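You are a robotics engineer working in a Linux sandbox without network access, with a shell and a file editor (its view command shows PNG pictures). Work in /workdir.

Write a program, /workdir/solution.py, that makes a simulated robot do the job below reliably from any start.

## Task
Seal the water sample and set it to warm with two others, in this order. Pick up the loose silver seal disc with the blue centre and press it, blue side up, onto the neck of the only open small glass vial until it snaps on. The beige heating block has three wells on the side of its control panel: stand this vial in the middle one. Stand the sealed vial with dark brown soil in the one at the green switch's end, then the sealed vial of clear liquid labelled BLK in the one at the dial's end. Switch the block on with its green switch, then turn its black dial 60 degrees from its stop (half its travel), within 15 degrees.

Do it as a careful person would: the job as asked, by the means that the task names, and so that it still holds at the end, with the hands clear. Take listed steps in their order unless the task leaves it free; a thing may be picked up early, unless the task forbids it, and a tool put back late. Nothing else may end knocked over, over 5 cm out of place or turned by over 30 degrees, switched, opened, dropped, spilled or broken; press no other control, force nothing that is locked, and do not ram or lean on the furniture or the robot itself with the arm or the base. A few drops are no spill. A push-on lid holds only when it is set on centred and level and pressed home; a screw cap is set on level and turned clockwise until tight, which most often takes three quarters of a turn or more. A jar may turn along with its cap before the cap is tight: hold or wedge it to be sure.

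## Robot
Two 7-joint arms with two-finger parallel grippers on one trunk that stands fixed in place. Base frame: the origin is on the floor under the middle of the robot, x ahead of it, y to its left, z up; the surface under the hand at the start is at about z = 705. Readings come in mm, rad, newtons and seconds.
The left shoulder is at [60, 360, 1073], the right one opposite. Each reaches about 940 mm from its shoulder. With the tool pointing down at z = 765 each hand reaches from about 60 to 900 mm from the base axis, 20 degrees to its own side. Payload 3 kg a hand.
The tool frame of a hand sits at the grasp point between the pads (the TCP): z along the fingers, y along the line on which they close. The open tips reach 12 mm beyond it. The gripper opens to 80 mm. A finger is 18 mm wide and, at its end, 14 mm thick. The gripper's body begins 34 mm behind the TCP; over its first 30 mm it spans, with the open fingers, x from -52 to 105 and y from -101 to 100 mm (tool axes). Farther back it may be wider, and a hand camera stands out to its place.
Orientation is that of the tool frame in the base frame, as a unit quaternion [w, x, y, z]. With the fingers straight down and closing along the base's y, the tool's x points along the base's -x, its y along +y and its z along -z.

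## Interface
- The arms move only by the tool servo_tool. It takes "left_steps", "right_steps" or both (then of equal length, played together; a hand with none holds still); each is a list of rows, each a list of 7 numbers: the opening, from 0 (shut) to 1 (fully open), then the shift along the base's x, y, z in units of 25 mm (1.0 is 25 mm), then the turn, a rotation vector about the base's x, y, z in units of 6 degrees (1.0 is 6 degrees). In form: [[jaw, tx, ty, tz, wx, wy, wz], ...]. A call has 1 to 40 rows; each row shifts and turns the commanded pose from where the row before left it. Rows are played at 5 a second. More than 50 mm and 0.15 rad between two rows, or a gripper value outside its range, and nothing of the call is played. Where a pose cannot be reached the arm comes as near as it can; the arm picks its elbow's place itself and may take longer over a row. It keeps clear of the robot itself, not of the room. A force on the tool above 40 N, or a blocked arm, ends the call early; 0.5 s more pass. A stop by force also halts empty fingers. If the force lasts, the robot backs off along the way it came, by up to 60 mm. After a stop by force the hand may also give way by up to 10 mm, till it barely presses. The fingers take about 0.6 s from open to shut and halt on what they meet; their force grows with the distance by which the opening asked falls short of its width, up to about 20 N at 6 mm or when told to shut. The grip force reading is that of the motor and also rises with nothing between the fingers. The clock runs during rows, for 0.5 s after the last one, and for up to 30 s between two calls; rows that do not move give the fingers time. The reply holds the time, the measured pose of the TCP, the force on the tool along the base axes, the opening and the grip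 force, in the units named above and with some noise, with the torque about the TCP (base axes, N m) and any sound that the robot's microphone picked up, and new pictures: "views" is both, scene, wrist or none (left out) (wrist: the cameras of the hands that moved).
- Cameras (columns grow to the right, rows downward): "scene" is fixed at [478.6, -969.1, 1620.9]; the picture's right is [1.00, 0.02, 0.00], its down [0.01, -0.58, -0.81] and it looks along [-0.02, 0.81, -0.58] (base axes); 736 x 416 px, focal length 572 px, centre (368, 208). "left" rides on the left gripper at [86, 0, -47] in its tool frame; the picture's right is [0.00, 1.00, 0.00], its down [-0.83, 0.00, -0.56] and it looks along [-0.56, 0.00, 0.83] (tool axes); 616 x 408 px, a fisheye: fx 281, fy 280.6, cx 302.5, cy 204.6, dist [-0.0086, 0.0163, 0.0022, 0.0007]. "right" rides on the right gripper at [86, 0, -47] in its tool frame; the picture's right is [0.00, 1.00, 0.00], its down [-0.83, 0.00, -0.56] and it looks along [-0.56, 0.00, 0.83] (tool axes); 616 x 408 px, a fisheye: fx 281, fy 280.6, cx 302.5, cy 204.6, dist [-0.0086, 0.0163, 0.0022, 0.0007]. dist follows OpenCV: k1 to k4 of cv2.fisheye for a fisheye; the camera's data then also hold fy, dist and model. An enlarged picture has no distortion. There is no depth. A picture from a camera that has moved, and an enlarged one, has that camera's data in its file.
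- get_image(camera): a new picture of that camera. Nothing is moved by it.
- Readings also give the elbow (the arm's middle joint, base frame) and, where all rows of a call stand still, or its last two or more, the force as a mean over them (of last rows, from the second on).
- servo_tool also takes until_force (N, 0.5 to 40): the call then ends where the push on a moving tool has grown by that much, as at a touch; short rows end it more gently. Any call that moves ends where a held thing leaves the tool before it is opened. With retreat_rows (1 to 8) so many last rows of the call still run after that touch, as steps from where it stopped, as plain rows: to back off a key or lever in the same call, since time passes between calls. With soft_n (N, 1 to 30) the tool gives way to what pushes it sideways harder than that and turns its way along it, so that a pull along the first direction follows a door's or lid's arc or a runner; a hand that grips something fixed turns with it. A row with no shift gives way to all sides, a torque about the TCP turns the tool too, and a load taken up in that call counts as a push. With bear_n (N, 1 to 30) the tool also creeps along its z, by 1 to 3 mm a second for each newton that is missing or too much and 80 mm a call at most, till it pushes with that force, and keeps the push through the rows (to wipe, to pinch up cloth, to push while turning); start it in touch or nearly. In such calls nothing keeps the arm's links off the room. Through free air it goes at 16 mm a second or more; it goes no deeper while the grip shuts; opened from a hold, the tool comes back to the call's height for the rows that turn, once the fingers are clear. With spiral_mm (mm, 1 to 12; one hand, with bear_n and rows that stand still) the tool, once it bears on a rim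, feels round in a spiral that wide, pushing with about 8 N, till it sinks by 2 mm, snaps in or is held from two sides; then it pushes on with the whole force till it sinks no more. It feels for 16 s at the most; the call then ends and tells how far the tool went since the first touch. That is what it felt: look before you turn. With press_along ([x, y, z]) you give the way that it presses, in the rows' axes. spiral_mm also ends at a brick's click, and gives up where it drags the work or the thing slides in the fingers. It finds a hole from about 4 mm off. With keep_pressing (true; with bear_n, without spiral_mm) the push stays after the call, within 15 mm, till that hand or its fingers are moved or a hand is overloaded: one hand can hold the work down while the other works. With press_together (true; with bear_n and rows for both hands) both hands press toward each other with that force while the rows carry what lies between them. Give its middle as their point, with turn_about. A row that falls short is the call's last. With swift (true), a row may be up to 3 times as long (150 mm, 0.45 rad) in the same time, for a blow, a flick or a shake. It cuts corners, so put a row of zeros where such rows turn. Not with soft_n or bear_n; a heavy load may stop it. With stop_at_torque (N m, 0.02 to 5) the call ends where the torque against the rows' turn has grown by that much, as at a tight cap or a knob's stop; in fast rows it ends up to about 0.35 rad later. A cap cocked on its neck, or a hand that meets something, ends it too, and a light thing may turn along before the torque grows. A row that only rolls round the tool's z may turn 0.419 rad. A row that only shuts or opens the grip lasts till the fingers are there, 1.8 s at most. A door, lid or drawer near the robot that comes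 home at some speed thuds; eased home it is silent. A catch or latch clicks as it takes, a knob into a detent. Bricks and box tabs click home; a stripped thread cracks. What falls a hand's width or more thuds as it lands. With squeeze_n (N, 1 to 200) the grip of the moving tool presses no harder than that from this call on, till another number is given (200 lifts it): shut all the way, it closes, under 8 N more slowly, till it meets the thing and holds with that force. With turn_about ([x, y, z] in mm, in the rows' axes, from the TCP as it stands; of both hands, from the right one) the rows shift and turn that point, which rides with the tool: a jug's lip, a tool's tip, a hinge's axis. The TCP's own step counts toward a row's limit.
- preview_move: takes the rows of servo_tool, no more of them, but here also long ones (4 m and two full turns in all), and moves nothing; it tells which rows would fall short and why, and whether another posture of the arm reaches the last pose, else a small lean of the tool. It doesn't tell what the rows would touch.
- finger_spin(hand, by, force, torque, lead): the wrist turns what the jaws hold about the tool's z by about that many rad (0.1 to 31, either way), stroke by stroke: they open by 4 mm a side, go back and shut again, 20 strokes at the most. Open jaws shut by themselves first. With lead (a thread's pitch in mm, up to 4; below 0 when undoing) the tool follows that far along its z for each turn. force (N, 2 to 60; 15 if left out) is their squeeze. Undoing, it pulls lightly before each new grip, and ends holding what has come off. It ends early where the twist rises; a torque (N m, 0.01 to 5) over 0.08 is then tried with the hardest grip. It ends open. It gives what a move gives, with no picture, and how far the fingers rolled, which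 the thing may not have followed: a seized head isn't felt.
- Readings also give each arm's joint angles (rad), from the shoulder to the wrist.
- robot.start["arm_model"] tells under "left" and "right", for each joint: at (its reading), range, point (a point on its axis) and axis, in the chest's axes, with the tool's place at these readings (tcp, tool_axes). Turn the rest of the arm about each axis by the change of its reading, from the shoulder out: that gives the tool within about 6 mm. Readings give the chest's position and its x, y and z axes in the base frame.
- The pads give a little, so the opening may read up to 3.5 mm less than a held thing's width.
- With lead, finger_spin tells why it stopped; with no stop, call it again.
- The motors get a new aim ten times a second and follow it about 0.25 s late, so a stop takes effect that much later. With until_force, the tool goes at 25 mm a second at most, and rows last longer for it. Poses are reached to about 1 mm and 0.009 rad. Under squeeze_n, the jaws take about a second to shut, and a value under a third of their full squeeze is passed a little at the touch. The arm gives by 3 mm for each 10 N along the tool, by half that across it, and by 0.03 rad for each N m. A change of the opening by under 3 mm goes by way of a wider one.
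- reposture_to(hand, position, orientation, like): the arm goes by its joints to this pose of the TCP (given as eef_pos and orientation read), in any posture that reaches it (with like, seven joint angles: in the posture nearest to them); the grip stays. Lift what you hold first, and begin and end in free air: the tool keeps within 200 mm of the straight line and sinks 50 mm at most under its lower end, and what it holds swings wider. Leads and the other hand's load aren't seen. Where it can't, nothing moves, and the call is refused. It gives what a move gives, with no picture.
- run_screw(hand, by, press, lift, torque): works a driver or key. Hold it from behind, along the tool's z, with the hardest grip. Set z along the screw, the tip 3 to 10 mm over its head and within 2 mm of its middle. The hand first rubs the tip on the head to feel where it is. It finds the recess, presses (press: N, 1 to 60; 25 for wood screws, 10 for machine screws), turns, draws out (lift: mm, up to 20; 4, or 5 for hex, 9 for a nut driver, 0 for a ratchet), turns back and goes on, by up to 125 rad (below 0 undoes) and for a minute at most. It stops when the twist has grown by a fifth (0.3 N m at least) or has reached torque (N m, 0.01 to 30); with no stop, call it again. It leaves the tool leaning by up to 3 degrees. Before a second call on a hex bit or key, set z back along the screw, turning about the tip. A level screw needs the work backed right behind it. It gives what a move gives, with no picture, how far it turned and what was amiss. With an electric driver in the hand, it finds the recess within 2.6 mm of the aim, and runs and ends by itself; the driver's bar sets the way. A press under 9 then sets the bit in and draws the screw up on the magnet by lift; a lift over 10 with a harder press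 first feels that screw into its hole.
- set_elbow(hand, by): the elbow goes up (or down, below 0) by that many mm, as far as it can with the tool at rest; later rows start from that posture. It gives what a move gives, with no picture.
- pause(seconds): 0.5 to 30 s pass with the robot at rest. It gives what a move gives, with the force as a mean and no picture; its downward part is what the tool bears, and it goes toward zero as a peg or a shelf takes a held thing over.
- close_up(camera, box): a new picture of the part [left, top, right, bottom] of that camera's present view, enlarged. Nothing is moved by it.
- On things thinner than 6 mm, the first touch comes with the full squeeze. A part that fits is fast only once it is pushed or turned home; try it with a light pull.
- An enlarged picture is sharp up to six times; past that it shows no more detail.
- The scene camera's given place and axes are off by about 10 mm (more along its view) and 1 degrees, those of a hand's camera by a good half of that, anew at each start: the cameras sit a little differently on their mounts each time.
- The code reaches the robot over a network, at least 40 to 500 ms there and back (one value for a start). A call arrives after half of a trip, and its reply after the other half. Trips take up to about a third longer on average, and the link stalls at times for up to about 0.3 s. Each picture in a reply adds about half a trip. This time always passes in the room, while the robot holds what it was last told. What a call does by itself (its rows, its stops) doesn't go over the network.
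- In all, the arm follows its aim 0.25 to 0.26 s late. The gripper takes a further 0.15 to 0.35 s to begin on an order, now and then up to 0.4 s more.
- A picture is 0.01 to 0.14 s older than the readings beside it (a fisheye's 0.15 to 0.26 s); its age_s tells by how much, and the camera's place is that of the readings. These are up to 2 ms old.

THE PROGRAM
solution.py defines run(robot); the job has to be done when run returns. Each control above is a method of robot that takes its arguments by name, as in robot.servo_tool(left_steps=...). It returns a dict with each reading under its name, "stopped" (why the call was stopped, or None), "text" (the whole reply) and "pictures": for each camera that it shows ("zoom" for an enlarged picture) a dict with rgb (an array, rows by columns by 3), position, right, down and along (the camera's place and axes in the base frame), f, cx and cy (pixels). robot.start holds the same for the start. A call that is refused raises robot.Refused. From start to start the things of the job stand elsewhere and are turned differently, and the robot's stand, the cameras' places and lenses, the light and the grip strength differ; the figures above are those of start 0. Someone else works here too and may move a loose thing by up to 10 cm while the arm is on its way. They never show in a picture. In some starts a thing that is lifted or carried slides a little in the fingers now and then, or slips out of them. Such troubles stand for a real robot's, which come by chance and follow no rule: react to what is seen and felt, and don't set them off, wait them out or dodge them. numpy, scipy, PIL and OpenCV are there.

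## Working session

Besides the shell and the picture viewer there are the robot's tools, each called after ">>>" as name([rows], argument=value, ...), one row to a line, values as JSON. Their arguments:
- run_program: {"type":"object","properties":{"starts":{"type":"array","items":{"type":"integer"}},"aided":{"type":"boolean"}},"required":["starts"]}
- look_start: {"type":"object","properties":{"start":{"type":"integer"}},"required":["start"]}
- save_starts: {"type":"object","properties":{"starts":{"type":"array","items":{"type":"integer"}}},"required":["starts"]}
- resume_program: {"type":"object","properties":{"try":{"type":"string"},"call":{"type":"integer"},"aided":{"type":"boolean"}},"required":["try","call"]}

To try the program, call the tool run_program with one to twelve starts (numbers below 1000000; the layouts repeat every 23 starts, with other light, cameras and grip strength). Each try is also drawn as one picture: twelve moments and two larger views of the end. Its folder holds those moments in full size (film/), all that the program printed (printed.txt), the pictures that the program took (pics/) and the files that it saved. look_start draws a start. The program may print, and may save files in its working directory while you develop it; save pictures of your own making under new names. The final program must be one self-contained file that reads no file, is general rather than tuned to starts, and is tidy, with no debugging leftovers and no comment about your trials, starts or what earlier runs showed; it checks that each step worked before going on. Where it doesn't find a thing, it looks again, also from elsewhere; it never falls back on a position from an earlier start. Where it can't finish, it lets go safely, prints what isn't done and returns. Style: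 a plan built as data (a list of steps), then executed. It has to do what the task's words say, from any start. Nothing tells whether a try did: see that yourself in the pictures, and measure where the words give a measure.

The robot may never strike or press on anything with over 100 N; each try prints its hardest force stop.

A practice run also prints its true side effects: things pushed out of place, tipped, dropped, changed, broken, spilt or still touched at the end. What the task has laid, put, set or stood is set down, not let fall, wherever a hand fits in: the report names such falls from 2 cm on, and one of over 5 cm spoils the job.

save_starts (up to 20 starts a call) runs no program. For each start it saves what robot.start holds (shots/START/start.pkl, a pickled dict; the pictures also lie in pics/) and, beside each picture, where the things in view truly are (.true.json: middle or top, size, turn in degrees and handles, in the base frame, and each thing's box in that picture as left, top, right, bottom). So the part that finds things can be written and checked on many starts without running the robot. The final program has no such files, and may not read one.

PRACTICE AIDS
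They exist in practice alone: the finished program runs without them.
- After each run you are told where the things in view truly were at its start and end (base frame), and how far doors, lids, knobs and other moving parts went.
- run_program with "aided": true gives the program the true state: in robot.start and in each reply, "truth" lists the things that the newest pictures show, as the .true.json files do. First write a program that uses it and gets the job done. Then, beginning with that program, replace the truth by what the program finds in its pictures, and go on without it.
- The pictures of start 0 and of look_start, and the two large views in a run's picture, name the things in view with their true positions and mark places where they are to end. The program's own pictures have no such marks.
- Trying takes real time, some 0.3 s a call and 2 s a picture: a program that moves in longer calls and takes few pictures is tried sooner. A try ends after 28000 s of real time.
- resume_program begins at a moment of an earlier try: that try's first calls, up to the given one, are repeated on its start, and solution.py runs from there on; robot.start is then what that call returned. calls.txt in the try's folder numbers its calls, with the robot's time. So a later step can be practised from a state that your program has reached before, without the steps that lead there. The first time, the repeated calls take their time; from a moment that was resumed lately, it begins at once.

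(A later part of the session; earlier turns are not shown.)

>>> run_program(starts=[23,24,25,26,28,29,31,33])

```text
start 23: the program ran to its end; ended at 276 s after 205 calls; force stops 0; side effects: none; picture: runs/014_start23/film.png
truly, at the start (base frame, mm): uncrimped water vial middle [430.0, -70.0, 742.0], turned -90.0 degrees; middle front block well top [831.0, 110.0, 791.0], turned -90.0 degrees; uncrimped soil vial middle [430.0, 100.0, 742.0], turned -90.0 degrees; left front block well top [831.0, 152.0, 791.0], turned -90.0 degrees; blank headspace vial middle [463.0, 262.0, 743.0], turned 147.0 degrees; right front block well top [831.0, 68.0, 791.0], turned -90.0 degrees; heating block switch middle [744.0, 182.0, 747.0], turned to -7.0 degrees (shut -7.0, open 7.0); block temperature dial middle [742.0, 50.0, 752.0], turned to 0.0 degrees (shut 0.0, open 120.0); yellow tube cap middle [584.0, 274.0, 803.0], turned -84.0 degrees; crimper lever middle [861.0, -178.0, 1029.0], turned to -0.0 degrees (shut 0.0, open 60.0); crimper jaw middle [810.0, -150.0, 838.0], slid to -0.0 (shut 0.0, open 27.0); green-capped sample tube middle [584.0, 306.0, 759.0], turned -71.0 degrees; empty tube middle [616.0, 274.0, 759.0], turned -76.0 degrees; orange-capped sample tube middle [584.0, 242.0, 759.0], turned -100.0 degrees; yellow-capped sample tube middle [584.0, 274.0, 757.0], turned -84.0 degrees; blue-capped sample tube middle [584.0, 338.0, 759.0], turned -108.0 degrees
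truly, at the end (base frame, mm): uncrimped water vial middle [831.0, 109.0, 828.0], turned -100.0 degrees; middle front block well top [831.0, 110.0, 791.0], turned -90.0 degrees; uncrimped soil vial middle [830.0, 153.0, 828.0], turned -110.0 degrees; left front block well top [831.0, 152.0, 791.0], turned -90.0 degrees; blank headspace vial middle [830.0, 68.0, 829.0], turned 139.0 degrees; right front block well top [831.0, 68.0, 791.0], turned -90.0 degrees; heating block switch middle [745.0, 182.0, 747.0], turned to 7.0 degrees (shut -7.0, open 7.0); block temperature dial middle [741.0, 50.0, 752.0], turned to 59.3 degrees (shut 0.0, open 120.0); yellow tube cap middle [584.0, 274.0, 803.0], turned -84.0 degrees; orange-capped sample tube middle [584.0, 242.0, 759.0], turned -100.0 degrees; headspace vial middle [618.0, 82.0, 747.0], turned -105.0 degrees; crimped oil vial middle [582.0, 10.0, 747.0], turned -104.0 degrees; headspace vial middle [618.0, 46.0, 747.0], turned -68.0 degrees; empty tube middle [616.0, 242.0, 759.0], turned -96.0 degrees; yellow-capped sample tube middle [584.0, 274.0, 757.0], turned -84.0 degrees; empty tube middle [616.0, 274.0, 759.0], turned -76.0 degrees
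truly, parts that move: heating block switch turns from -7 (shut) to 7 (open) degrees: -7 at the start, -7 to 7 on the way, 7 at the end; block temperature dial turns from 0 (shut) to 120 (open) degrees: 0 at the start, 0 to 88 on the way, 59.3 at the end; crimper lever turns from 0 (shut) to 60 (open) degrees: -0 at the start, -0 to -0 on the way, -0 at the end; crimper jaw slides from 0 (shut) to 27 (open) mm: -0 at the start, -0 to -0 on the way, -0 at the end

start 24: the program ran to its end; ended at 340 s after 198 calls; force stops 0; side effects: none; picture: runs/014_start24/film.png
truly, at the start (base frame, mm): uncrimped water vial middle [430.0, -70.0, 742.0], turned -90.0 degrees; middle front block well top [831.0, 110.0, 791.0], turned -90.0 degrees; uncrimped soil vial middle [430.0, 100.0, 742.0], turned -90.0 degrees; left front block well top [831.0, 152.0, 791.0], turned -90.0 degrees; blank headspace vial middle [530.0, 158.0, 743.0], turned -168.0 degrees; right front block well top [831.0, 68.0, 791.0], turned -90.0 degrees; heating block switch middle [744.0, 182.0, 747.0], turned to -7.0 degrees (shut -7.0, open 7.0); block temperature dial middle [742.0, 50.0, 752.0], turned to 0.0 degrees (shut 0.0, open 120.0); yellow tube cap middle [584.0, 274.0, 803.0], turned -84.0 degrees; orange-capped sample tube middle [584.0, 242.0, 759.0], turned -100.0 degrees; green-capped sample tube middle [584.0, 306.0, 759.0], turned -71.0 degrees; yellow-capped sample tube middle [584.0, 274.0, 757.0], turned -84.0 degrees; empty tube middle [616.0, 274.0, 759.0], turned -76.0 degrees; empty tube middle [616.0, 242.0, 759.0], turned -96.0 degrees; blue-capped sample tube middle [584.0, 338.0, 759.0], turned -108.0 degrees; empty tube middle [616.0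, 338.0, 759.0], turned -100.0 degrees
truly, at the end (base frame, mm): uncrimped water vial middle [831.0, 111.0, 828.0], turned -99.0 degrees; middle front block well top [831.0, 110.0, 791.0], turned -90.0 degrees; uncrimped soil vial middle [832.0, 153.0, 828.0], turned -111.0 degrees; left front block well top [831.0, 152.0, 791.0], turned -90.0 degrees; blank headspace vial middle [832.0, 67.0, 829.0], turned -148.0 degrees; right front block well top [831.0, 68.0, 791.0], turned -90.0 degrees; heating block switch middle [744.0, 182.0, 747.0], turned to 7.0 degrees (shut -7.0, open 7.0); block temperature dial middle [741.0, 50.0, 752.0], turned to 59.9 degrees (shut 0.0, open 120.0); yellow tube cap middle [584.0, 274.0, 803.0], turned -84.0 degrees; orange-capped sample tube middle [584.0, 242.0, 759.0], turned -100.0 degrees; headspace vial middle [618.0, 82.0, 747.0], turned -105.0 degrees; crimped oil vial middle [582.0, 10.0, 747.0], turned -104.0 degrees; headspace vial middle [618.0, 46.0, 747.0], turned -68.0 degrees; empty tube middle [616.0, 242.0, 759.0], turned -96.0 degrees; yellow-capped sample tube middle [584.0, 274.0, 757.0], turned -84.0 degrees; empty tube middle [616.0, 274.0, 759.0], turned -76.0 degrees
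truly, parts that move: heating block switch turns from -7 (shut) to 7 (open) degrees: -7 at the start, -7 to 7 on the way, 7 at the end; block temperature dial turns from 0 (shut) to 120 (open) degrees: 0 at the start, 0 to 59.9 on the way, 59.9 at the end; crimper jaw slides from 0 (shut) to 27 (open) mm: -0 at the start, -0 to -0 on the way, -0 at the end

start 25: the program ran to its end; ended at 204 s after 127 calls; force stops 0; side effects: none; picture: runs/014_start25/film.png
truly, at the start (base frame, mm): uncrimped water vial middle [430.0, -70.0, 742.0], turned -90.0 degrees; middle front block well top [831.0, 110.0, 791.0], turned -90.0 degrees; uncrimped soil vial middle [430.0, 100.0, 742.0], turned -90.0 degrees; left front block well top [831.0, 152.0, 791.0], turned -90.0 degrees; blank headspace vial middle [419.0, 254.0, 743.0], turned 141.0 degrees; right front block well top [831.0, 68.0, 791.0], turned -90.0 degrees; heating block switch middle [744.0, 182.0, 747.0], turned to -7.0 degrees (shut -7.0, open 7.0); block temperature dial middle [742.0, 50.0, 752.0], turned to 0.0 degrees (shut 0.0, open 120.0); crimper lever middle [861.0, -178.0, 1029.0], turned to -0.0 degrees (shut 0.0, open 60.0); crimper jaw middle [810.0, -150.0, 838.0], slid to -0.0 (shut 0.0, open 27.0); dispenser plunger middle [870.0, -380.0, 1007.0], slid to -0.0 (shut 0.0, open 28.0); solvent beaker middle [580.0, -230.0, 741.0], turned -90.0 degrees; yellow tube cap middle [584.0, 274.0, 803.0], turned -84.0 degrees; headspace vial middle [618.0, -62.0, 747.0], turned -107.0 degrees; headspace vial middle [618.0, -26.0, 747.0], turned -94.0 degrees; blue-capped sample tube middle [584.0, 338.0, 759.0], turned -108.0 degrees
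truly, at the end (base frame, mm): uncrimped water vial middle [431.0, -70.0, 742.0], turned -91.0 degrees; middle front block well top [831.0, 110.0, 791.0], turned -90.0 degrees; uncrimped soil vial middle [430.0, 100.0, 742.0], turned -90.0 degrees; left front block well top [831.0, 152.0, 791.0], turned -90.0 degrees; blank headspace vial middle [419.0, 254.0, 743.0], turned 141.0 degrees; right front block well top [831.0, 68.0, 791.0], turned -90.0 degrees; heating block switch middle [744.0, 182.0, 747.0], turned to -7.0 degrees (shut -7.0, open 7.0); block temperature dial middle [742.0, 50.0, 752.0], turned to 0.0 degrees (shut 0.0, open 120.0); crimp cap middle [430.0, 100.0, 782.0], turned -90.0 degrees; crimp cap middle [431.0, -70.0, 783.0], turned -94.0 degrees; crimped oil vial middle [582.0, 10.0, 747.0], turned -104.0 degrees; headspace vial middle [618.0, 46.0, 747.0], turned -68.0 degrees; headspace vial middle [618.0, 82.0, 747.0], turned -105.0 degrees; headspace rack middle [600.0, 10.0, 722.0], turned -90.0 degrees; headspace vial middle [618.0, -26.0, 747.0], turned -94.0 degrees; headspace vial middle [618.0, -62.0, 747.0], turned -107.0 degrees
truly, parts that move: heating block switch turns from -7 (shut) to 7 (open) degrees: -7 at the start, -7 to -7 on the way, -7 at the end; block temperature dial turns from 0 (shut) to 120 (open) degrees: 0 at the start, 0 to 0 on the way, 0 at the end; crimper lever turns from 0 (shut) to 60 (open) degrees: -0 at the start, -0 to -0 on the way, -0 at the end; crimper jaw slides from 0 (shut) to 27 (open) mm: -0 at the start, -0 to -0 on the way, -0 at the end; dispenser plunger slides from 0 (shut) to 28 (open) mm: -0 at the start, -0 to -0 on the way, -0 at the end
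seal the water vial: the disc did not snap on
seal the water vial: the disc is not to be seen
seal the water vial: the disc is not to be seen
seal the water vial: the disc is not to be seen
seal the water vial: a move fell short (stopped in row 8 (left hand): the arm was blocked (forearm on something outside); the commanded pose is now the measured one)
Not done: seal the water vial; stand the water vial in the middle well; stand the soil vial at the switch's end; stand the BLK vial at the dial's end; switch the block on; turn the dial by 60 degrees; take the hand clear

start 26: the program ran to its end; ended at 222 s after 153 calls; force stops 0; side effects: none; picture: runs/014_start26/film.png
truly, at the start (base frame, mm): uncrimped water vial middle [380.0, -20.0, 742.0], turned -90.0 degrees; middle front block well top [781.0, 160.0, 791.0], turned -90.0 degrees; uncrimped soil vial middle [380.0, 150.0, 742.0], turned -90.0 degrees; left front block well top [781.0, 202.0, 791.0], turned -90.0 degrees; blank headspace vial middle [425.0, 277.0, 743.0], turned -160.0 degrees; right front block well top [781.0, 118.0, 791.0], turned -90.0 degrees; heating block switch middle [694.0, 232.0, 747.0], turned to -7.0 degrees (shut -7.0, open 7.0); block temperature dial middle [692.0, 100.0, 752.0], turned to 0.0 degrees (shut 0.0, open 120.0); yellow tube cap middle [534.0, 324.0, 803.0], turned -84.0 degrees; orange-capped sample tube middle [534.0, 292.0, 759.0], turned -100.0 degrees; green-capped sample tube middle [534.0, 356.0, 759.0], turned -71.0 degrees; yellow-capped sample tube middle [534.0, 324.0, 757.0], turned -84.0 degrees; empty tube middle [566.0, 324.0, 759.0], turned -76.0 degrees; empty tube middle [566.0, 292.0, 759.0], turned -96.0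 degrees; blue-capped sample tube middle [534.0, 388.0, 759.0], turned -108.0 degrees; empty tube middle [566.0, 388.0, 759.0], turned -100.0 degrees
truly, at the end (base frame, mm): uncrimped water vial middle [781.0, 160.0, 828.0], turned -80.0 degrees; middle front block well top [781.0, 160.0, 791.0], turned -90.0 degrees; uncrimped soil vial middle [782.0, 203.0, 828.0], turned -106.0 degrees; left front block well top [781.0, 202.0, 791.0], turned -90.0 degrees; blank headspace vial middle [425.0, 277.0, 743.0], turned -160.0 degrees; right front block well top [781.0, 118.0, 791.0], turned -90.0 degrees; heating block switch middle [694.0, 232.0, 747.0], turned to -7.0 degrees (shut -7.0, open 7.0); block temperature dial middle [692.0, 100.0, 752.0], turned to 0.0 degrees (shut 0.0, open 120.0); yellow tube cap middle [534.0, 324.0, 803.0], turned -84.0 degrees; orange-capped sample tube middle [534.0, 292.0, 759.0], turned -100.0 degrees; headspace vial middle [568.0, 132.0, 747.0], turned -105.0 degrees; crimped oil vial middle [532.0, 60.0, 747.0], turned -104.0 degrees; headspace vial middle [568.0, 96.0, 747.0], turned -68.0 degrees; empty tube middle [566.0, 292.0, 759.0], turned -96.0 degrees; yellow-capped sample tube middle [534.0, 324.0, 757.0], turned -84.0 degrees; empty tube middle [566.0, 324.0, 759.0], turned -76.0 degrees
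truly, parts that move: heating block switch turns from -7 (shut) to 7 (open) degrees: -7 at the start, -7 to -7 on the way, -7 at the end; block temperature dial turns from 0 (shut) to 120 (open) degrees: 0 at the start, 0 to 0 on the way, 0 at the end; crimper jaw slides from 0 (shut) to 27 (open) mm: -0 at the start, -0 to -0 on the way, -0 at the end; crimper lever turns from 0 (shut) to 60 (open) degrees: -0 at the start, -0 to -0 on the way, -0 at the end
stand the BLK vial at the dial's end: the arm cannot take the blank where it is
stand the BLK vial at the dial's end: the arm cannot take the blank where it is
stand the BLK vial at the dial's end: the arm cannot take the blank where it is
stand the BLK vial at the dial's end: the arm cannot take the blank where it is
stand the BLK vial at the dial's end: the arm cannot take the blank where it is
Not done: stand the BLK vial at the dial's end; switch the block on; turn the dial by 60 degrees; take the hand clear

start 28: the program ran to its end; ended at 191 s after 121 calls; force stops 0; side effects: none; picture: runs/014_start28/film.png
truly, at the start (base frame, mm): uncrimped water vial middle [480.0, -120.0, 742.0], turned -90.0 degrees; middle front block well top [881.0, 60.0, 791.0], turned -90.0 degrees; uncrimped soil vial middle [480.0, 50.0, 742.0], turned -90.0 degrees; left front block well top [881.0, 102.0, 791.0], turned -90.0 degrees; blank headspace vial middle [496.0, 277.0, 743.0], turned 31.0 degrees; right front block well top [881.0, 18.0, 791.0], turned -90.0 degrees; heating block switch middle [794.0, 132.0, 747.0], turned to -7.0 degrees (shut -7.0, open 7.0); block temperature dial middle [792.0, 0.0, 752.0], turned to 0.0 degrees (shut 0.0, open 120.0); crimper lever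 middle [911.0, -228.0, 1029.0], turned to -0.0 degrees (shut 0.0, open 60.0); crimper jaw middle [860.0, -200.0, 838.0], slid to -0.0 (shut 0.0, open 27.0); headspace vial middle [668.0, -112.0, 747.0], turned -107.0 degrees; yellow tube cap middle [634.0, 224.0, 803.0], turned -84.0 degrees; headspace vial middle [668.0, -76.0, 747.0], turned -94.0 degrees; solvent beaker middle [630.0, -280.0, 741.0], turned -90.0 degrees; crimped oil vial middle [632.0, -40.0, 747.0], turned -104.0 degrees; red-capped sample tube middle [634.0, 320.0, 759.0], turned -108.0 degrees
truly, at the end (base frame, mm): uncrimped water vial middle [481.0, -121.0, 742.0], turned -90.0 degrees; middle front block well top [881.0, 60.0, 791.0], turned -90.0 degrees; uncrimped soil vial middle [480.0, 50.0, 742.0], turned -90.0 degrees; left front block well top [881.0, 102.0, 791.0], turned -90.0 degrees; blank headspace vial middle [496.0, 277.0, 743.0], turned 31.0 degrees; right front block well top [881.0, 18.0, 791.0], turned -90.0 degrees; heating block switch middle [794.0, 132.0, 747.0], turned to -7.0 degrees (shut -7.0, open 7.0); block temperature dial middle [792.0, 0.0, 752.0], turned to 0.0 degrees (shut 0.0, open 120.0); crimp cap middle [480.0, 50.0, 782.0], turned -90.0 degrees; crimp cap middle [482.0, -121.0, 781.0], turned -89.0 degrees; yellow tube cap middle [634.0, 224.0, 803.0], turned -84.0 degrees; crimped oil vial middle [632.0, -40.0, 747.0], turned -104.0 degrees; orange-capped sample tube middle [634.0, 192.0, 759.0], turned -100.0 degrees; headspace vial middle [668.0, 32.0, 747.0], turned -105.0 degrees; headspace vial middle [668.0, -4.0, 747.0], turned -68.0 degrees; empty tube middle [666.0, 192.0, 759.0], turned -96.0 degrees
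truly, parts that move: heating block switch turns from -7 (shut) to 7 (open) degrees: -7 at the start, -7 to -7 on the way, -7 at the end; block temperature dial turns from 0 (shut) to 120 (open) degrees: 0 at the start, 0 to 0 on the way, 0 at the end; crimper lever turns from 0 (shut) to 60 (open) degrees: -0 at the start, -0 to -0 on the way, -0 at the end; crimper jaw slides from 0 (shut) to 27 (open) mm: -0 at the start, -0 to -0 on the way, -0 at the end
seal the water vial: the disc did not snap on
seal the water vial: the disc is not to be seen
seal the water vial: the disc is not to be seen
seal the water vial: the disc is not to be seen
seal the water vial: a move fell short (stopped in row 7 (left hand): the arm was blocked; the commanded pose is now the measured one)
Not done: seal the water vial; stand the water vial in the middle well; stand the soil vial at the switch's end; stand the BLK vial at the dial's end; switch the block on; turn the dial by 60 degrees; take the hand clear

start 29: the program ran to its end; ended at 209 s after 146 calls; force stops 0; side effects: hood sash is still touched; picture: runs/014_start29/film.png
truly, at the start (base frame, mm): uncrimped water vial middle [480.0, -120.0, 742.0], turned -90.0 degrees; middle front block well top [881.0, 60.0, 791.0], turned -90.0 degrees; uncrimped soil vial middle [480.0, 50.0, 742.0], turned -90.0 degrees; left front block well top [881.0, 102.0, 791.0], turned -90.0 degrees; blank headspace vial middle [420.0, 209.0, 743.0], turned -142.0 degrees; right front block well top [881.0, 18.0, 791.0], turned -90.0 degrees; heating block switch middle [794.0, 132.0, 747.0], turned to -7.0 degrees (shut -7.0, open 7.0); block temperature dial middle [792.0, 0.0, 752.0], turned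 to 0.0 degrees (shut 0.0, open 120.0); crimper lever middle [911.0, -228.0, 1029.0], turned to -0.0 degrees (shut 0.0, open 60.0); yellow tube cap middle [634.0, 224.0, 803.0], turned -84.0 degrees; crimper jaw middle [860.0, -200.0, 838.0], slid to -0.0 (shut 0.0, open 27.0); solvent beaker middle [630.0, -280.0, 741.0], turned -90.0 degrees; blue-capped sample tube middle [634.0, 288.0, 759.0], turned -108.0 degrees; green-capped sample tube middle [634.0, 256.0, 759.0], turned -71.0 degrees; red-capped sample tube middle [634.0, 320.0, 759.0], turned -108.0 degrees; headspace vial middle [668.0, -112.0, 747.0], turned -107.0 degrees
truly, at the end (base frame, mm): uncrimped water vial middle [882.0, 60.0, 828.0], turned -103.0 degrees; middle front block well top [881.0, 60.0, 791.0], turned -90.0 degrees; uncrimped soil vial middle [882.0, 102.0, 828.0], turned -110.0 degrees; left front block well top [881.0, 102.0, 791.0], turned -90.0 degrees; blank headspace vial middle [420.0, 209.0, 743.0], turned -142.0 degrees; right front block well top [881.0, 18.0, 791.0], turned -90.0 degrees; heating block switch middle [794.0, 132.0, 747.0], turned to -7.0 degrees (shut -7.0, open 7.0); block temperature dial middle [792.0, 0.0, 752.0], turned to 0.0 degrees (shut 0.0, open 120.0); yellow tube cap middle [634.0, 224.0, 803.0], turned -84.0 degrees; green-capped sample tube middle [634.0, 256.0, 759.0], turned -71.0 degrees; yellow-capped sample tube middle [634.0, 224.0, 757.0], turned -84.0 degrees; orange-capped sample tube middle [634.0, 192.0, 759.0], turned -100.0 degrees; blue-capped sample tube middle [634.0, 288.0, 759.0], turned -108.0 degrees; red-capped sample tube middle [634.0, 320.0, 759.0], turned -108.0 degrees; empty tube middle [666.0, 224.0, 759.0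], turned -76.0 degrees; blue tube rack middle [650.0, 240.0, 732.0], turned -90.0 degrees
truly, parts that move: heating block switch turns from -7 (shut) to 7 (open) degrees: -7 at the start, -7 to -7 on the way, -7 at the end; block temperature dial turns from 0 (shut) to 120 (open) degrees: 0 at the start, 0 to 0 on the way, 0 at the end; crimper lever turns from 0 (shut) to 60 (open) degrees: -0 at the start, -0 to -0 on the way, -0 at the end; crimper jaw slides from 0 (shut) to 27 (open) mm: -0 at the start, -0 to -0 on the way, -0 at the end
stand the soil vial at the switch's end: a move fell short (stopped in row 7 (left hand): the arm was blocked (forearm on something outside); the commanded pose is now the measured one)
stand the soil vial at the switch's end: a move fell short (stopped in row 8 (left hand): the arm was blocked (forearm on something outside); the commanded pose is now the measured one)
stand the soil vial at the switch's end: a move fell short (stopped in row 8 (left hand): the arm was blocked (forearm on something outside); the commanded pose is now the measured one)
stand the soil vial at the switch's end: a move fell short (stopped in row 9 (left hand): the arm was blocked (forearm on something outside); the commanded pose is now the measured one)
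stand the BLK vial at the dial's end: a move fell short (stopped in row 20 (left hand): the arm was blocked (forearm on something outside); the commanded pose is now the measured one)
stand the BLK vial at the dial's end: a move fell short (stopped in row 2 (left hand): the arm was blocked (forearm on something outside); the commanded pose is now the measured one)
stand the BLK vial at the dial's end: a move fell short (stopped in row 1 (left hand): the arm was blocked (forearm on something outside); the commanded pose is now the measured one)
stand the BLK vial at the dial's end: a move fell short (stopped in row 2 (left hand): the arm was blocked (forearm on something outside); the commanded pose is now the measured one)
stand the BLK vial at the dial's end: a move fell short (stopped in row 1 (left hand): the arm was blocked (forearm on something outside); the commanded pose is now the measured one)
Not done: stand the BLK vial at the dial's end; switch the block on; turn the dial by 60 degrees; take the hand clear

start 31: the program ran to its end; ended at 206 s after 124 calls; force stops 0; side effects: none; picture: runs/014_start31/film.png
truly, at the start (base frame, mm): uncrimped water vial middle [430.0, -70.0, 742.0], turned -90.0 degrees; middle front block well top [831.0, 110.0, 791.0], turned -90.0 degrees; uncrimped soil vial middle [430.0, 100.0, 742.0], turned -90.0 degrees; left front block well top [831.0, 152.0, 791.0], turned -90.0 degrees; blank headspace vial middle [336.0, 184.0, 743.0], turned 110.0 degrees; right front block well top [831.0, 68.0, 791.0], turned -90.0 degrees; heating block switch middle [744.0, 182.0, 747.0], turned to -7.0 degrees (shut -7.0, open 7.0); block temperature dial middle [742.0, 50.0, 752.0], turned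 to 0.0 degrees (shut 0.0, open 120.0); yellow tube cap middle [584.0, 274.0, 803.0], turned -84.0 degrees; crimper lever middle [861.0, -178.0, 1029.0], turned to -0.0 degrees (shut 0.0, open 60.0); crimp cap middle [430.0, 100.0, 782.0], turned -90.0 degrees; orange-capped sample tube middle [584.0, 242.0, 759.0], turned -100.0 degrees; yellow-capped sample tube middle [584.0, 274.0, 757.0], turned -84.0 degrees; green-capped sample tube middle [584.0, 306.0, 759.0], turned -71.0 degrees; empty tube middle [616.0, 242.0, 759.0], turned -96.0 degrees; empty tube middle [616.0, 274.0, 759.0], turned -76.0 degrees
truly, at the end (base frame, mm): uncrimped water vial middle [431.0, -71.0, 742.0], turned -90.0 degrees; middle front block well top [831.0, 110.0, 791.0], turned -90.0 degrees; uncrimped soil vial middle [430.0, 100.0, 742.0], turned -90.0 degrees; left front block well top [831.0, 152.0, 791.0], turned -90.0 degrees; blank headspace vial middle [336.0, 184.0, 743.0], turned 110.0 degrees; right front block well top [831.0, 68.0, 791.0], turned -90.0 degrees; heating block switch middle [744.0, 182.0, 747.0], turned to -7.0 degrees (shut -7.0, open 7.0); block temperature dial middle [742.0, 50.0, 752.0], turned to 0.0 degrees (shut 0.0, open 120.0); crimp cap middle [430.0, 100.0, 782.0], turned -90.0 degrees; crimp cap middle [431.0, -71.0, 783.0], turned -92.0 degrees; crimped oil vial middle [582.0, 10.0, 747.0], turned -104.0 degrees; headspace vial middle [618.0, 82.0, 747.0], turned -105.0 degrees; headspace vial middle [618.0, 46.0, 747.0], turned -68.0 degrees; headspace rack middle [600.0, 10.0, 722.0], turned -90.0 degrees; headspace vial middle [618.0, -26.0, 747.0], turned -94.0 degrees; yellow tube cap middle [584.0, 274.0, 803.0], turned -84.0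 degrees
truly, parts that move: heating block switch turns from -7 (shut) to 7 (open) degrees: -7 at the start, -7 to -7 on the way, -7 at the end; block temperature dial turns from 0 (shut) to 120 (open) degrees: 0 at the start, 0 to 0 on the way, 0 at the end; crimper lever turns from 0 (shut) to 60 (open) degrees: -0 at the start, -0 to -0 on the way, -0 at the end; crimper jaw slides from 0 (shut) to 27 (open) mm: -0 at the start, -0 to -0 on the way, -0 at the end
seal the water vial: the disc did not snap on
seal the water vial: the disc is not to be seen
seal the water vial: the disc is not to be seen
seal the water vial: the disc is not to be seen
seal the water vial: a move fell short (stopped in row 8 (left hand): the arm was blocked (forearm on something outside); the commanded pose is now the measured one)
Not done: seal the water vial; stand the water vial in the middle well; stand the soil vial at the switch's end; stand the BLK vial at the dial's end; switch the block on; turn the dial by 60 degrees; take the hand clear

start 33: the program ran to its end; ended at 201 s after 114 calls; force stops 0; side effects: none; picture: runs/014_start33/film.png
truly, at the start (base frame, mm): uncrimped water vial middle [430.0, -120.0, 742.0], turned -90.0 degrees; middle front block well top [831.0, 60.0, 791.0], turned -90.0 degrees; uncrimped soil vial middle [430.0, 50.0, 742.0], turned -90.0 degrees; left front block well top [831.0, 102.0, 791.0], turned -90.0 degrees; blank headspace vial middle [328.0, 158.0, 743.0], turned -112.0 degrees; right front block well top [831.0, 18.0, 791.0], turned -90.0 degrees; heating block switch middle [744.0, 132.0, 747.0], turned to -7.0 degrees (shut -7.0, open 7.0); block temperature dial middle [742.0, 0.0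, 752.0], turned to 0.0 degrees (shut 0.0, open 120.0); solvent beaker middle [580.0, -280.0, 741.0], turned -90.0 degrees; yellow tube cap middle [584.0, 224.0, 803.0], turned -84.0 degrees; headspace vial middle [618.0, -112.0, 747.0], turned -107.0 degrees; headspace vial middle [618.0, -76.0, 747.0], turned -94.0 degrees; crimper lever middle [861.0, -228.0, 1029.0], turned to -0.0 degrees (shut 0.0, open 60.0); crimped oil vial middle [582.0, -40.0, 747.0], turned -104.0 degrees; crimper jaw middle [810.0, -200.0, 838.0], slid to -0.0 (shut 0.0, open 27.0); crimp cap middle [370.0, -220.0, 706.0], turned -90.0 degrees
truly, at the end (base frame, mm): uncrimped water vial middle [432.0, -122.0, 742.0], turned -90.0 degrees; middle front block well top [831.0, 60.0, 791.0], turned -90.0 degrees; uncrimped soil vial middle [430.0, 50.0, 742.0], turned -90.0 degrees; left front block well top [831.0, 102.0, 791.0], turned -90.0 degrees; blank headspace vial middle [328.0, 158.0, 743.0], turned -112.0 degrees; right front block well top [831.0, 18.0, 791.0], turned -90.0 degrees; heating block switch middle [744.0, 132.0, 747.0], turned to -7.0 degrees (shut -7.0, open 7.0); block temperature dial middle [742.0, 0.0, 752.0], turned to 0.0 degrees (shut 0.0, open 120.0); crimp cap middle [430.0, 50.0, 782.0], turned -90.0 degrees; yellow tube cap middle [584.0, 224.0, 803.0], turned -84.0 degrees; orange-capped sample tube middle [584.0, 192.0, 759.0], turned -100.0 degrees; yellow-capped sample tube middle [584.0, 224.0, 757.0], turned -84.0 degrees; empty tube middle [616.0, 192.0, 759.0], turned -96.0 degrees; green-capped sample tube middle [584.0, 256.0, 759.0], turned -71.0 degrees; empty tube middle [616.0, 224.0, 759.0], turned -76.0 degrees; headspace vial middle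 [618.0, 32.0, 747.0], turned -105.0 degrees
truly, parts that move: heating block switch turns from -7 (shut) to 7 (open) degrees: -7 at the start, -7 to -7 on the way, -7 at the end; block temperature dial turns from 0 (shut) to 120 (open) degrees: 0 at the start, 0 to 0 on the way, 0 at the end; crimper lever turns from 0 (shut) to 60 (open) degrees: -0 at the start, -0 to -0 on the way, -0 at the end; crimper jaw slides from 0 (shut) to 27 (open) mm: -0 at the start, -0 to -0 on the way, -0 at the end
seal the water vial: the disc did not snap on
seal the water vial: the disc is not to be seen
seal the water vial: the disc is not to be seen
seal the water vial: the disc is not to be seen
seal the water vial: a move fell short (stopped in row 5 (left hand): the arm was blocked (forearm on something outside); the commanded pose is now the measured one)
Not done: seal the water vial; stand the water vial in the middle well; stand the soil vial at the switch's end; stand the BLK vial at the dial's end; switch the block on; turn the dial by 60 degrees; take the hand clear
```

```bash
cd /workdir && for s in 25 28 31 33 23 24 26 29; do echo "== $s"; awk '/locate_rim/{p=1} /grip<seal/{print; getline; getline; getline; print; exit} p' runs/014_start$s/trace.txt | grep -v "close_up\|travel<loc" | tail -n +3 | sed 's/shift<//; s/<seal//; s/stopped in row.*asked/STOP/; s/el [0-9]*//' | cut -c1-95; done
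```

```text
== 25
    = refine_rim [430.47, -70.72, 780.65]
    = dot_pose ([432.36, -71.93, 808.08], [-0.7, 0.2])
    = gauge ([0.6, 0.79, 10.33], [-0.4, 0.0, -57.3])
48 settle t69 [429.9 -71.  796.9] F [ 0.1 -0.3  0.3] w 19.7  
49 settle t70 [430.  -69.6 797.1] F [-0.4  0.1  0.3] w 19.7  
50 settle t71 [429.1 -70.1 796.9] F [0.  0.  0.2] w 19.7  
51 settle t72 [429.2 -70.  797. ] F [ 0.9 -1.   1.3] w 19.7  
52 settle t73 [429.1 -70.  797. ] F [-0.6 -0.6  0.9] w 19.7  
53 settle t74 [430.2 -70.3 797.2] F [-0.2  0.2  0.2] w 19.7  
54 settle t74 [430.1 -70.4 797.3] F [-0.1 -0.3  0. ] w 19.7  
55 settle t75 [429.8 -69.4 797.3] F [-0.6  0.2  0.4] w 19.7  
56 feel<press_home t78 [429.2 -70.6 793.4] F [-0.4 -0.4  0.7] w 19.7  STOP; the commanded pose 
57 press_home t78 [428.9 -69.7 793.2] F [-0.4 -0.1  2. ] w 19.7  
58 press_home t79 [428.9 -69.7 793.2] F [-0.1  0.1  1.8] w 19.7  
59 press_home t80 [429.8 -69.7 793.1] F [ 0.  -0.8  4.8] w 19.7  
60 press_home t81 [429.8 -69.6 793.1] F [0.  0.2 4.3] w 19.7  
61 press_home t82 [429.5 -69.3 792.2] F [-0.1 -1.6  5. ] w 19.5  
62 press_home t83 [429.9 -70.  791.8] F [ 0.8 -0.3  6.7] w 19.7  
63 press_home t83 [429.9 -69.9 791.8] F [-0.7 -0.8  6.7] w 19.7  
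64 press_home t84 [430.  -70.  791.7] F [ 0.   0.2 10.3] w 19.7  
65 press_home t85 [430.  -70.  791.7] F [ 0.  -1.7  8.6] w 19.7  
66 press_home t86 [430.4 -70.4 791.6] F [-1.6  0.6 10.4] w 19.7  
67 press_home t87 [430.4 -70.3 791.5] F [-0.4 -0.6 13.2] w 19.7  
68 press_home t88 [430.2 -70.6 791.8] F [ 0.3  0.3 14.5] w 19.7  
69 press_home t88 [430.6 -70.7 791.8] F [-0.8 -0.2 16.8] w 19.7  
70 press_home t89 [430.8 -71.1 791.6] F [-0.8  0.3 17.8] w 19.5  
71 press_home t90 [431.4 -71.5 791.5] F [-2.   0.2 19.6] w 19.5   heard: snap
72 grip t93 [431.7 -71.4 793.3] F [ 0.4  0.2 -0.2] w 38.7   heard: pop
    = dot_pose ([430.11, -71.43, 782.19], [-0.8, -0.2])
== 28
    = refine_rim [479.22, -120.15, 779.7]
    = dot_pose ([479.07, -117.51, 807.71], [-0.4, -0.4])
    = gauge ([-0.47, 0.0, 10.59], [-0.4, -0.1, -57.3])
48 settle t70 [ 479.8 -119.6  794.6] F [ 0.4  0.1 -0.2] w 19.4  
49 settle t70 [ 479.5 -120.6  795.7] F [ 0.   0.6 -0.1] w 19.4  
50 settle t71 [ 479.5 -119.7  795.6] F [-1.1  0.8 -0.4] w 19.4  
51 settle t72 [ 480.4 -120.   796.6] F [ 0.3 -0.5  0.7] w 19.4  
52 settle t73 [ 479.4 -119.8  796.7] F [ 0.   0.4 -0.2] w 19.4  
53 settle t74 [ 480.9 -119.   796.7] F [ 0.3  0.2 -1.3] w 19.4  
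54 settle t74 [ 479.7 -119.9  796.7] F [-0.7  0.7 -0.2] w 19.4  
55 feel<press_home t77 [ 479.9 -120.4  793.5] F [0.9 0.2 1.3] w 19.4  STOP; the commanded pose 
56 press_home t77 [ 480.  -120.5  793.4] F [-0.4  0.8  1.3] w 19.4  
57 press_home t78 [ 480.1 -120.7  793.2] F [0.  0.3 4.8] w 19.4  
58 press_home t79 [ 479.5 -120.8  793.2] F [-0.1  0.9  4.2] w 19.4  
59 press_home t80 [ 480.  -120.5  793.1] F [-1.1  1.   6. ] w 19.4  
60 press_home t81 [ 480.  -120.5  793.1] F [-0.6  0.8  5.7] w 19.4  
61 press_home t82 [ 480.5 -120.7  792.2] F [-0.4  0.8  5.7] w 19.4  
62 press_home t82 [ 480.5 -120.5  792.2] F [-0.3  0.9  6.7] w 19.4  
63 press_home t83 [ 480.5 -121.   792.1] F [ 0.2  1.2 10.8] w 19.4  
64 press_home t84 [ 480.5 -121.   792.1] F [-0.2  2.4 11.5] w 19.4  
65 press_home t85 [ 480.7 -121.4  791.9] F [ 0.1  1.4 12.1] w 19.4  
66 press_home t86 [ 480.7 -121.5  791.9] F [-1.   2.5 12.7] w 19.4  
67 press_home t87 [ 481.1 -122.8  791.8] F [-0.3  0.7 13.6] w 19.4  
68 press_home t88 [ 481.  -122.5  791.7] F [ 0.7 -0.3 14.6] w 19.4  
69 press_home t88 [ 480.9 -122.4  791.7] F [ 0.6  0.6 15.8] w 19.4  
70 press_home t89 [ 481.5 -122.3  791.7] F [-0.1 -0.1 15.9] w 19.4  
71 press_home t90 [ 481.3 -122.4  791.6] F [-0.3 -0.7 16.7] w 19.4  
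72 grip t93 [ 481.2 -122.4  792.2] F [-0.2  0.2  0.3] w 38.4  
    = dot_pose ([480.52, -121.66, 781.37], [-0.9, -0.3])
== 31
    = refine_rim [429.37, -71.4, 779.62]
    = dot_pose ([431.23, -71.07, 808.34], [-0.9, 2.2])
    = gauge ([1.71, 1.09, 10.28], [0.1, -2.2, -57.3])
48 seal t72 [429.8 -69.9 818.6] F [-0.4 -0.8  0.2] w 19.7  
49 settle t73 [428.1 -70.2 796.6] F [-0.2 -0.1  0. ] w 19.7  
50 settle t74 [428.3 -70.1 796.5] F [ 0.3  0.  -0.3] w 19.7  
51 settle t75 [427.8 -71.1 796.3] F [-0.6 -0.1 -0.2] w 19.7  
52 feel<press_home t77 [427.6 -70.5 793.1] F [-0.5  1.2  1.1] w 19.7  STOP; the commanded pose 
53 press_home t78 [427.2 -70.7 792.9] F [0.9 0.9 2.8] w 19.7  
54 press_home t78 [427.2 -70.7 792.9] F [ 0.9 -0.6  3.3] w 19.7  
55 press_home t79 [427.3 -71.  792.8] F [-0.5  1.   5. ] w 19.7  
56 press_home t80 [426.9 -71.1 792.8] F [1.4 1.1 4.3] w 19.7  
57 press_home t81 [426.6 -71.5 791.7] F [-0.8 -0.9  4.8] w 19.6  
58 press_home t82 [426.8 -71.9 791.7] F [-0.3 -1.   5.9] w 19.6  
59 press_home t83 [427.7 -71.8 791.8] F [-1.2  0.4  7.8] w 19.6  
60 press_home t84 [427.4 -71.6 791.6] F [-0.1  0.   9.2] w 19.6  
61 press_home t85 [427.8 -71.8 791.6] F [-1.8  0.  11. ] w 19.6  
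62 press_home t86 [427.8 -71.9 791.5] F [-0.8  0.2 12.5] w 19.6  
63 press_home t86 [427.8 -71.9 791.5] F [-1.6  1.  12.8] w 19.6  
64 press_home t87 [428.1 -72.4 791.3] F [-1.1  1.3 16.1] w 19.6  
65 press_home t88 [428.1 -72.4 791.3] F [-1.7  1.4 15.1] w 19.6  
66 press_home t89 [428.3 -72.5 791.2] F [-2.1  2.2 19.8] w 19.7  
67 press_home t90 [427.8 -72.4 791.2] F [-0.7  2.5 18.7] w 19.6  
68 press_home t91 [428.1 -72.7 791.2] F [-0.9  2.6 21.8] w 19.7  
69 grip t94 [428.4 -72.6 793.3] F [-0.5 -0.6  0.2] w 38.1  
    = dot_pose ([429.66, -72.25, 782.77], [-0.7, -0.0])
== 33
    = refine_rim [430.71, -121.33, 779.09]
    = dot_pose ([430.99, -120.58, 806.09], [-0.2, 4.8])
    = gauge ([0.21, 1.14, 11.21], [0.7, -4.7, -57.1])
41 seal t69 [ 431.6 -119.   817.3] F [ 0.1  0.4 -0.2] w 19.7  
42 settle t70 [ 429.7 -121.5  797. ] F [0.4 0.4 0.5] w 19.7  
43 settle t71 [ 430.3 -122.2  796.9] F [-0.2 -0.4  0.4] w 19.7  
44 settle t72 [ 430.3 -120.7  797. ] F [-0.4  0.1  0.1] w 19.7  
45 settle t73 [ 429.8 -121.2  796. ] F [-0.2 -0.7  0.6] w 19.7  
46 settle t74 [ 429.9 -121.5  797.2] F [-0.6 -0.5  0.4] w 19.7  
47 settle t75 [ 430.4 -120.5  797.1] F [-0.1  0.4  0.1] w 19.6  
48 settle t76 [ 431.1 -121.3  796. ] F [ 0.3 -1.   0.3] w 19.6  
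49 settle t77 [ 430.4 -122.   796.1] F [-0.3  0.7 -0.4] w 19.6  
50 feel<press_home t79 [ 430.6 -121.9  793.1] F [0.7 0.1 0.8] w 19.6  STOP; the commanded pose 
51 press_home t80 [ 431.3 -121.7  793.2] F [ 0.1 -1.   2.7] w 19.6  
52 press_home t81 [ 431.5 -122.1  793. ] F [-0.3 -0.6  4.4] w 19.6  
53 press_home t82 [ 431.5 -122.1  793. ] F [-0.1  0.2  4. ] w 19.6  
54 press_home t83 [ 431.1 -121.9  793. ] F [-0.2 -1.1  5.4] w 19.6  
55 press_home t84 [ 431.  -122.1  792.9] F [-0.4  0.   6.4] w 19.6  
56 press_home t85 [ 431.  -122.1  792.8] F [0.7 0.4 5.9] w 19.6  
57 press_home t86 [ 431.1 -122.5  792.5] F [-0.5 -0.3  7.2] w 19.6  
58 press_home t87 [ 431.3 -123.   792.5] F [ 0.2 -0.1 10.4] w 19.6  
59 press_home t88 [ 431.6 -123.5  792.8] F [ 0.2  1.3 13.3] w 19.6  
60 press_home t89 [ 431.5 -123.9  792.7] F [ 1.   1.  14.3] w 19.6  
61 press_home t90 [ 432.  -123.9  792.6] F [-0.2  0.1 15.8] w 19.5  
62 press_home t91 [ 432.  -123.9  792.6] F [-0.5  1.1 16.2] w 19.5  
63 press_home t92 [ 431.5 -124.3  792.4] F [ 0.7  0.1 19.1] w 19.5  
64 press_home t93 [ 431.7 -124.3  792.3] F [-0.6 -0.4 19.8] w 19.5  
65 grip t96 [ 431.7 -124.3  792.9] F [-0.1 -0.5  0.5] w 38.4  
    = dot_pose ([431.72, -123.57, 780.98], [-0.5, -0.1])
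== 23
    = refine_rim [430.66, -70.3, 778.37]
    = dot_pose ([430.35, -70.01, 804.86], [-0.7, 0.3])
    = gauge ([-0.24, 0.45, 12.74], [-0.1, -0.0, -57.3])
41 settle t60 [430.8 -70.5 798.1] F [0.3 0.7 0.1] w 19.5  
42 settle t60 [430.8 -70.5 797.2] F [-0.3  0.6  1.1] w 19.5  
43 settle t61 [430.8 -69.5 797.1] F [ 0.  -0.2  0. ] w 19.5  
44 settle t62 [430.8 -69.6 797.1] F [-0.4 -0.5  0.5] w 19.5  
45 feel<press_home t64 [430.9 -70.2 794. ] F [-0.8  0.5  0.7] w 19.4  STOP; the commanded pose 
46 press_home t65 [430.9 -70.3 793.8] F [-0.5  0.4  2.1] w 19.4  
47 press_home t65 [431.1 -70.5 793.7] F [0.5 0.1 4.5] w 19.4  
48 press_home t66 [431.1 -70.  793.7] F [-0.8 -0.5  4.6] w 19.4  
49 press_home t67 [430.7 -69.3 792.6] F [-0.6 -0.1  4. ] w 19.4   heard: snap
50 grip t69 [430.6 -69.3 792.7] F [ 0.  -1.3  0.1] w 37.6  
    = dot_pose ([429.46, -70.12, 779.35], [-0.6, 0.1])
== 24
    = refine_rim [429.66, -71.32, 779.97]
    = dot_pose ([428.61, -72.2, 807.71], [-0.3, -0.0])
    = gauge ([-0.91, 1.07, 10.79], [-0.0, 0.0, -57.3])
41 settle t78 [429.7 -71.2 797.3] F [0.2 0.2 0. ] w 19.7  
42 settle t79 [430.7 -71.1 797.3] F [-0.1  0.1 -0.1] w 19.7  
43 settle t80 [430.9 -69.7 797.1] F [ 1.  -0.7 -0.2] w 19.7  
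44 settle t81 [430.9 -69.7 797.1] F [0.4 0.5 0.1] w 19.7  
45 settle t82 [430.6 -70.6 796.2] F [1.2 0.1 0. ] w 19.7  
46 settle t83 [431.2 -69.8 796.1] F [-0.8 -0.1  0.1] w 19.7  
47 settle t84 [430.8 -70.7 797.4] F [-0.1  0.  -0.8] w 19.7  
48 settle t85 [429.6 -70.4 797.3] F [ 0.3  0.5 -0.1] w 19.7  
49 feel<press_home t88 [429.8 -71.  793.6] F [ 1.4 -0.1  0.7] w 19.7  STOP; the commanded pose 
50 press_home t89 [429.5 -70.8 793.4] F [ 0.5 -0.3  1.4] w 19.7  
51 press_home t90 [428.9 -71.7 793.4] F [0.4 0.6 3.3] w 19.7  
52 press_home t91 [428.9 -71.7 793.4] F [0.2 0.3 3.4] w 19.7  
53 press_home t92 [429.1 -70.6 793.4] F [ 0.8 -0.8  5.4] w 19.7  
54 press_home t93 [429.5 -71.  792.3] F [0. 0. 6.] w 19.7   heard: snap
55 grip t96 [429.3 -70.9 792.4] F [ 0.2 -0.3  0.3] w 37.6  
    = dot_pose ([428.36, -71.8, 780.9], [-0.6, 0.1])
== 26
    = refine_rim [381.5, -20.28, 780.54]
    = dot_pose ([380.8, -19.8, 810.2], [-0.3, -0.0])
    = gauge ([-1.82, 0.1, 10.2], [-0.1, 0.0, -57.3])
41 settle t68 [382.2 -20.1 797.6] F [0.1 0.1 0. ] w 20.2  
42 settle t69 [383.4 -21.2 797.1] F [ 0.3 -0.4 -0.3] w 20.2  
43 settle t70 [383.4 -19.2 796.8] F [ 0.4 -0.2  0.2] w 20.2  
44 settle t71 [383.9 -20.  795.8] F [ 0.1 -0.1  0.4] w 20.2  
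45 settle t72 [384.2 -19.9 797. ] F [ 0.2 -0.1 -0.4] w 20.2  
46 settle t73 [382.9 -20.2 797. ] F [ 0.6 -0.3 -0.4] w 20.2  
47 settle t74 [383.  -20.2 797.1] F [-0.1  0.5  0.2] w 20.2  
48 settle t74 [384.1 -19.9 795.8] F [-0.5 -0.8 -0.5] w 20.2  
49 feel<press_home t76 [384.1 -20.5 793.5] F [-0.6 -0.2  0.8] w 20.2  STOP; the commanded pose 
50 press_home t77 [384.1 -20.5 793.5] F [-0.1 -0.2  0.8] w 20.2  
51 press_home t78 [384.1 -20.6 793.4] F [-0.6  0.6  2.3] w 20.2  
52 press_home t79 [384.1 -20.6 793.4] F [-1.2  0.   1.9] w 20.2  
53 press_home t80 [384.3 -21.  793.2] F [0.1 0.  5.4] w 20.2  
54 press_home t81 [384.5 -21.8 792.2] F [-0.6  0.7  5.5] w 20.2  
55 press_home t82 [384.2 -21.4 791.7] F [-0.6  0.7  4. ] w 20.2  
56 press_home t82 [384.4 -20.7 791.6] F [-0.8 -0.2  8.2] w 20.2   heard: snap
57 grip t85 [383.8 -20.7 791.8] F [-0.5 -0.1 -0.3] w 38.1  
    = dot_pose ([381.37, -20.79, 781.19], [-0.6, 0.1])
== 29
    = refine_rim [480.82, -120.44, 779.87]
    = dot_pose ([480.37, -120.28, 809.07], [-0.3, 0.2])
    = gauge ([-1.35, 0.64, 10.23], [0.5, -0.1, -57.3])
48 settle t69 [ 482.  -119.3  796. ] F [-0.3  0.   0.2] w 19.6  
49 feel<press_home t71 [ 482.2 -119.7  793.3] F [-0.5 -0.2  0.7] w 19.6  STOP; the commanded po
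50 press_home t72 [ 482.2 -119.7  793.3] F [-0.1  0.6  0.9] w 19.6  
51 press_home t73 [ 482.2 -119.8  793.1] F [-1.1  1.   1.8] w 19.6  
52 press_home t74 [ 482.3 -120.   793. ] F [0.2 0.2 4.8] w 19.6  
53 press_home t74 [ 482.1 -120.1  792.2] F [-0.8  1.   6. ] w 19.6   heard: snap
54 grip t77 [ 482.1 -119.9  792.3] F [-0.3  0.5  0.1] w 37.7  
    = dot_pose ([480.34, -121.32, 781.19], [-0.8, -0.2])
```

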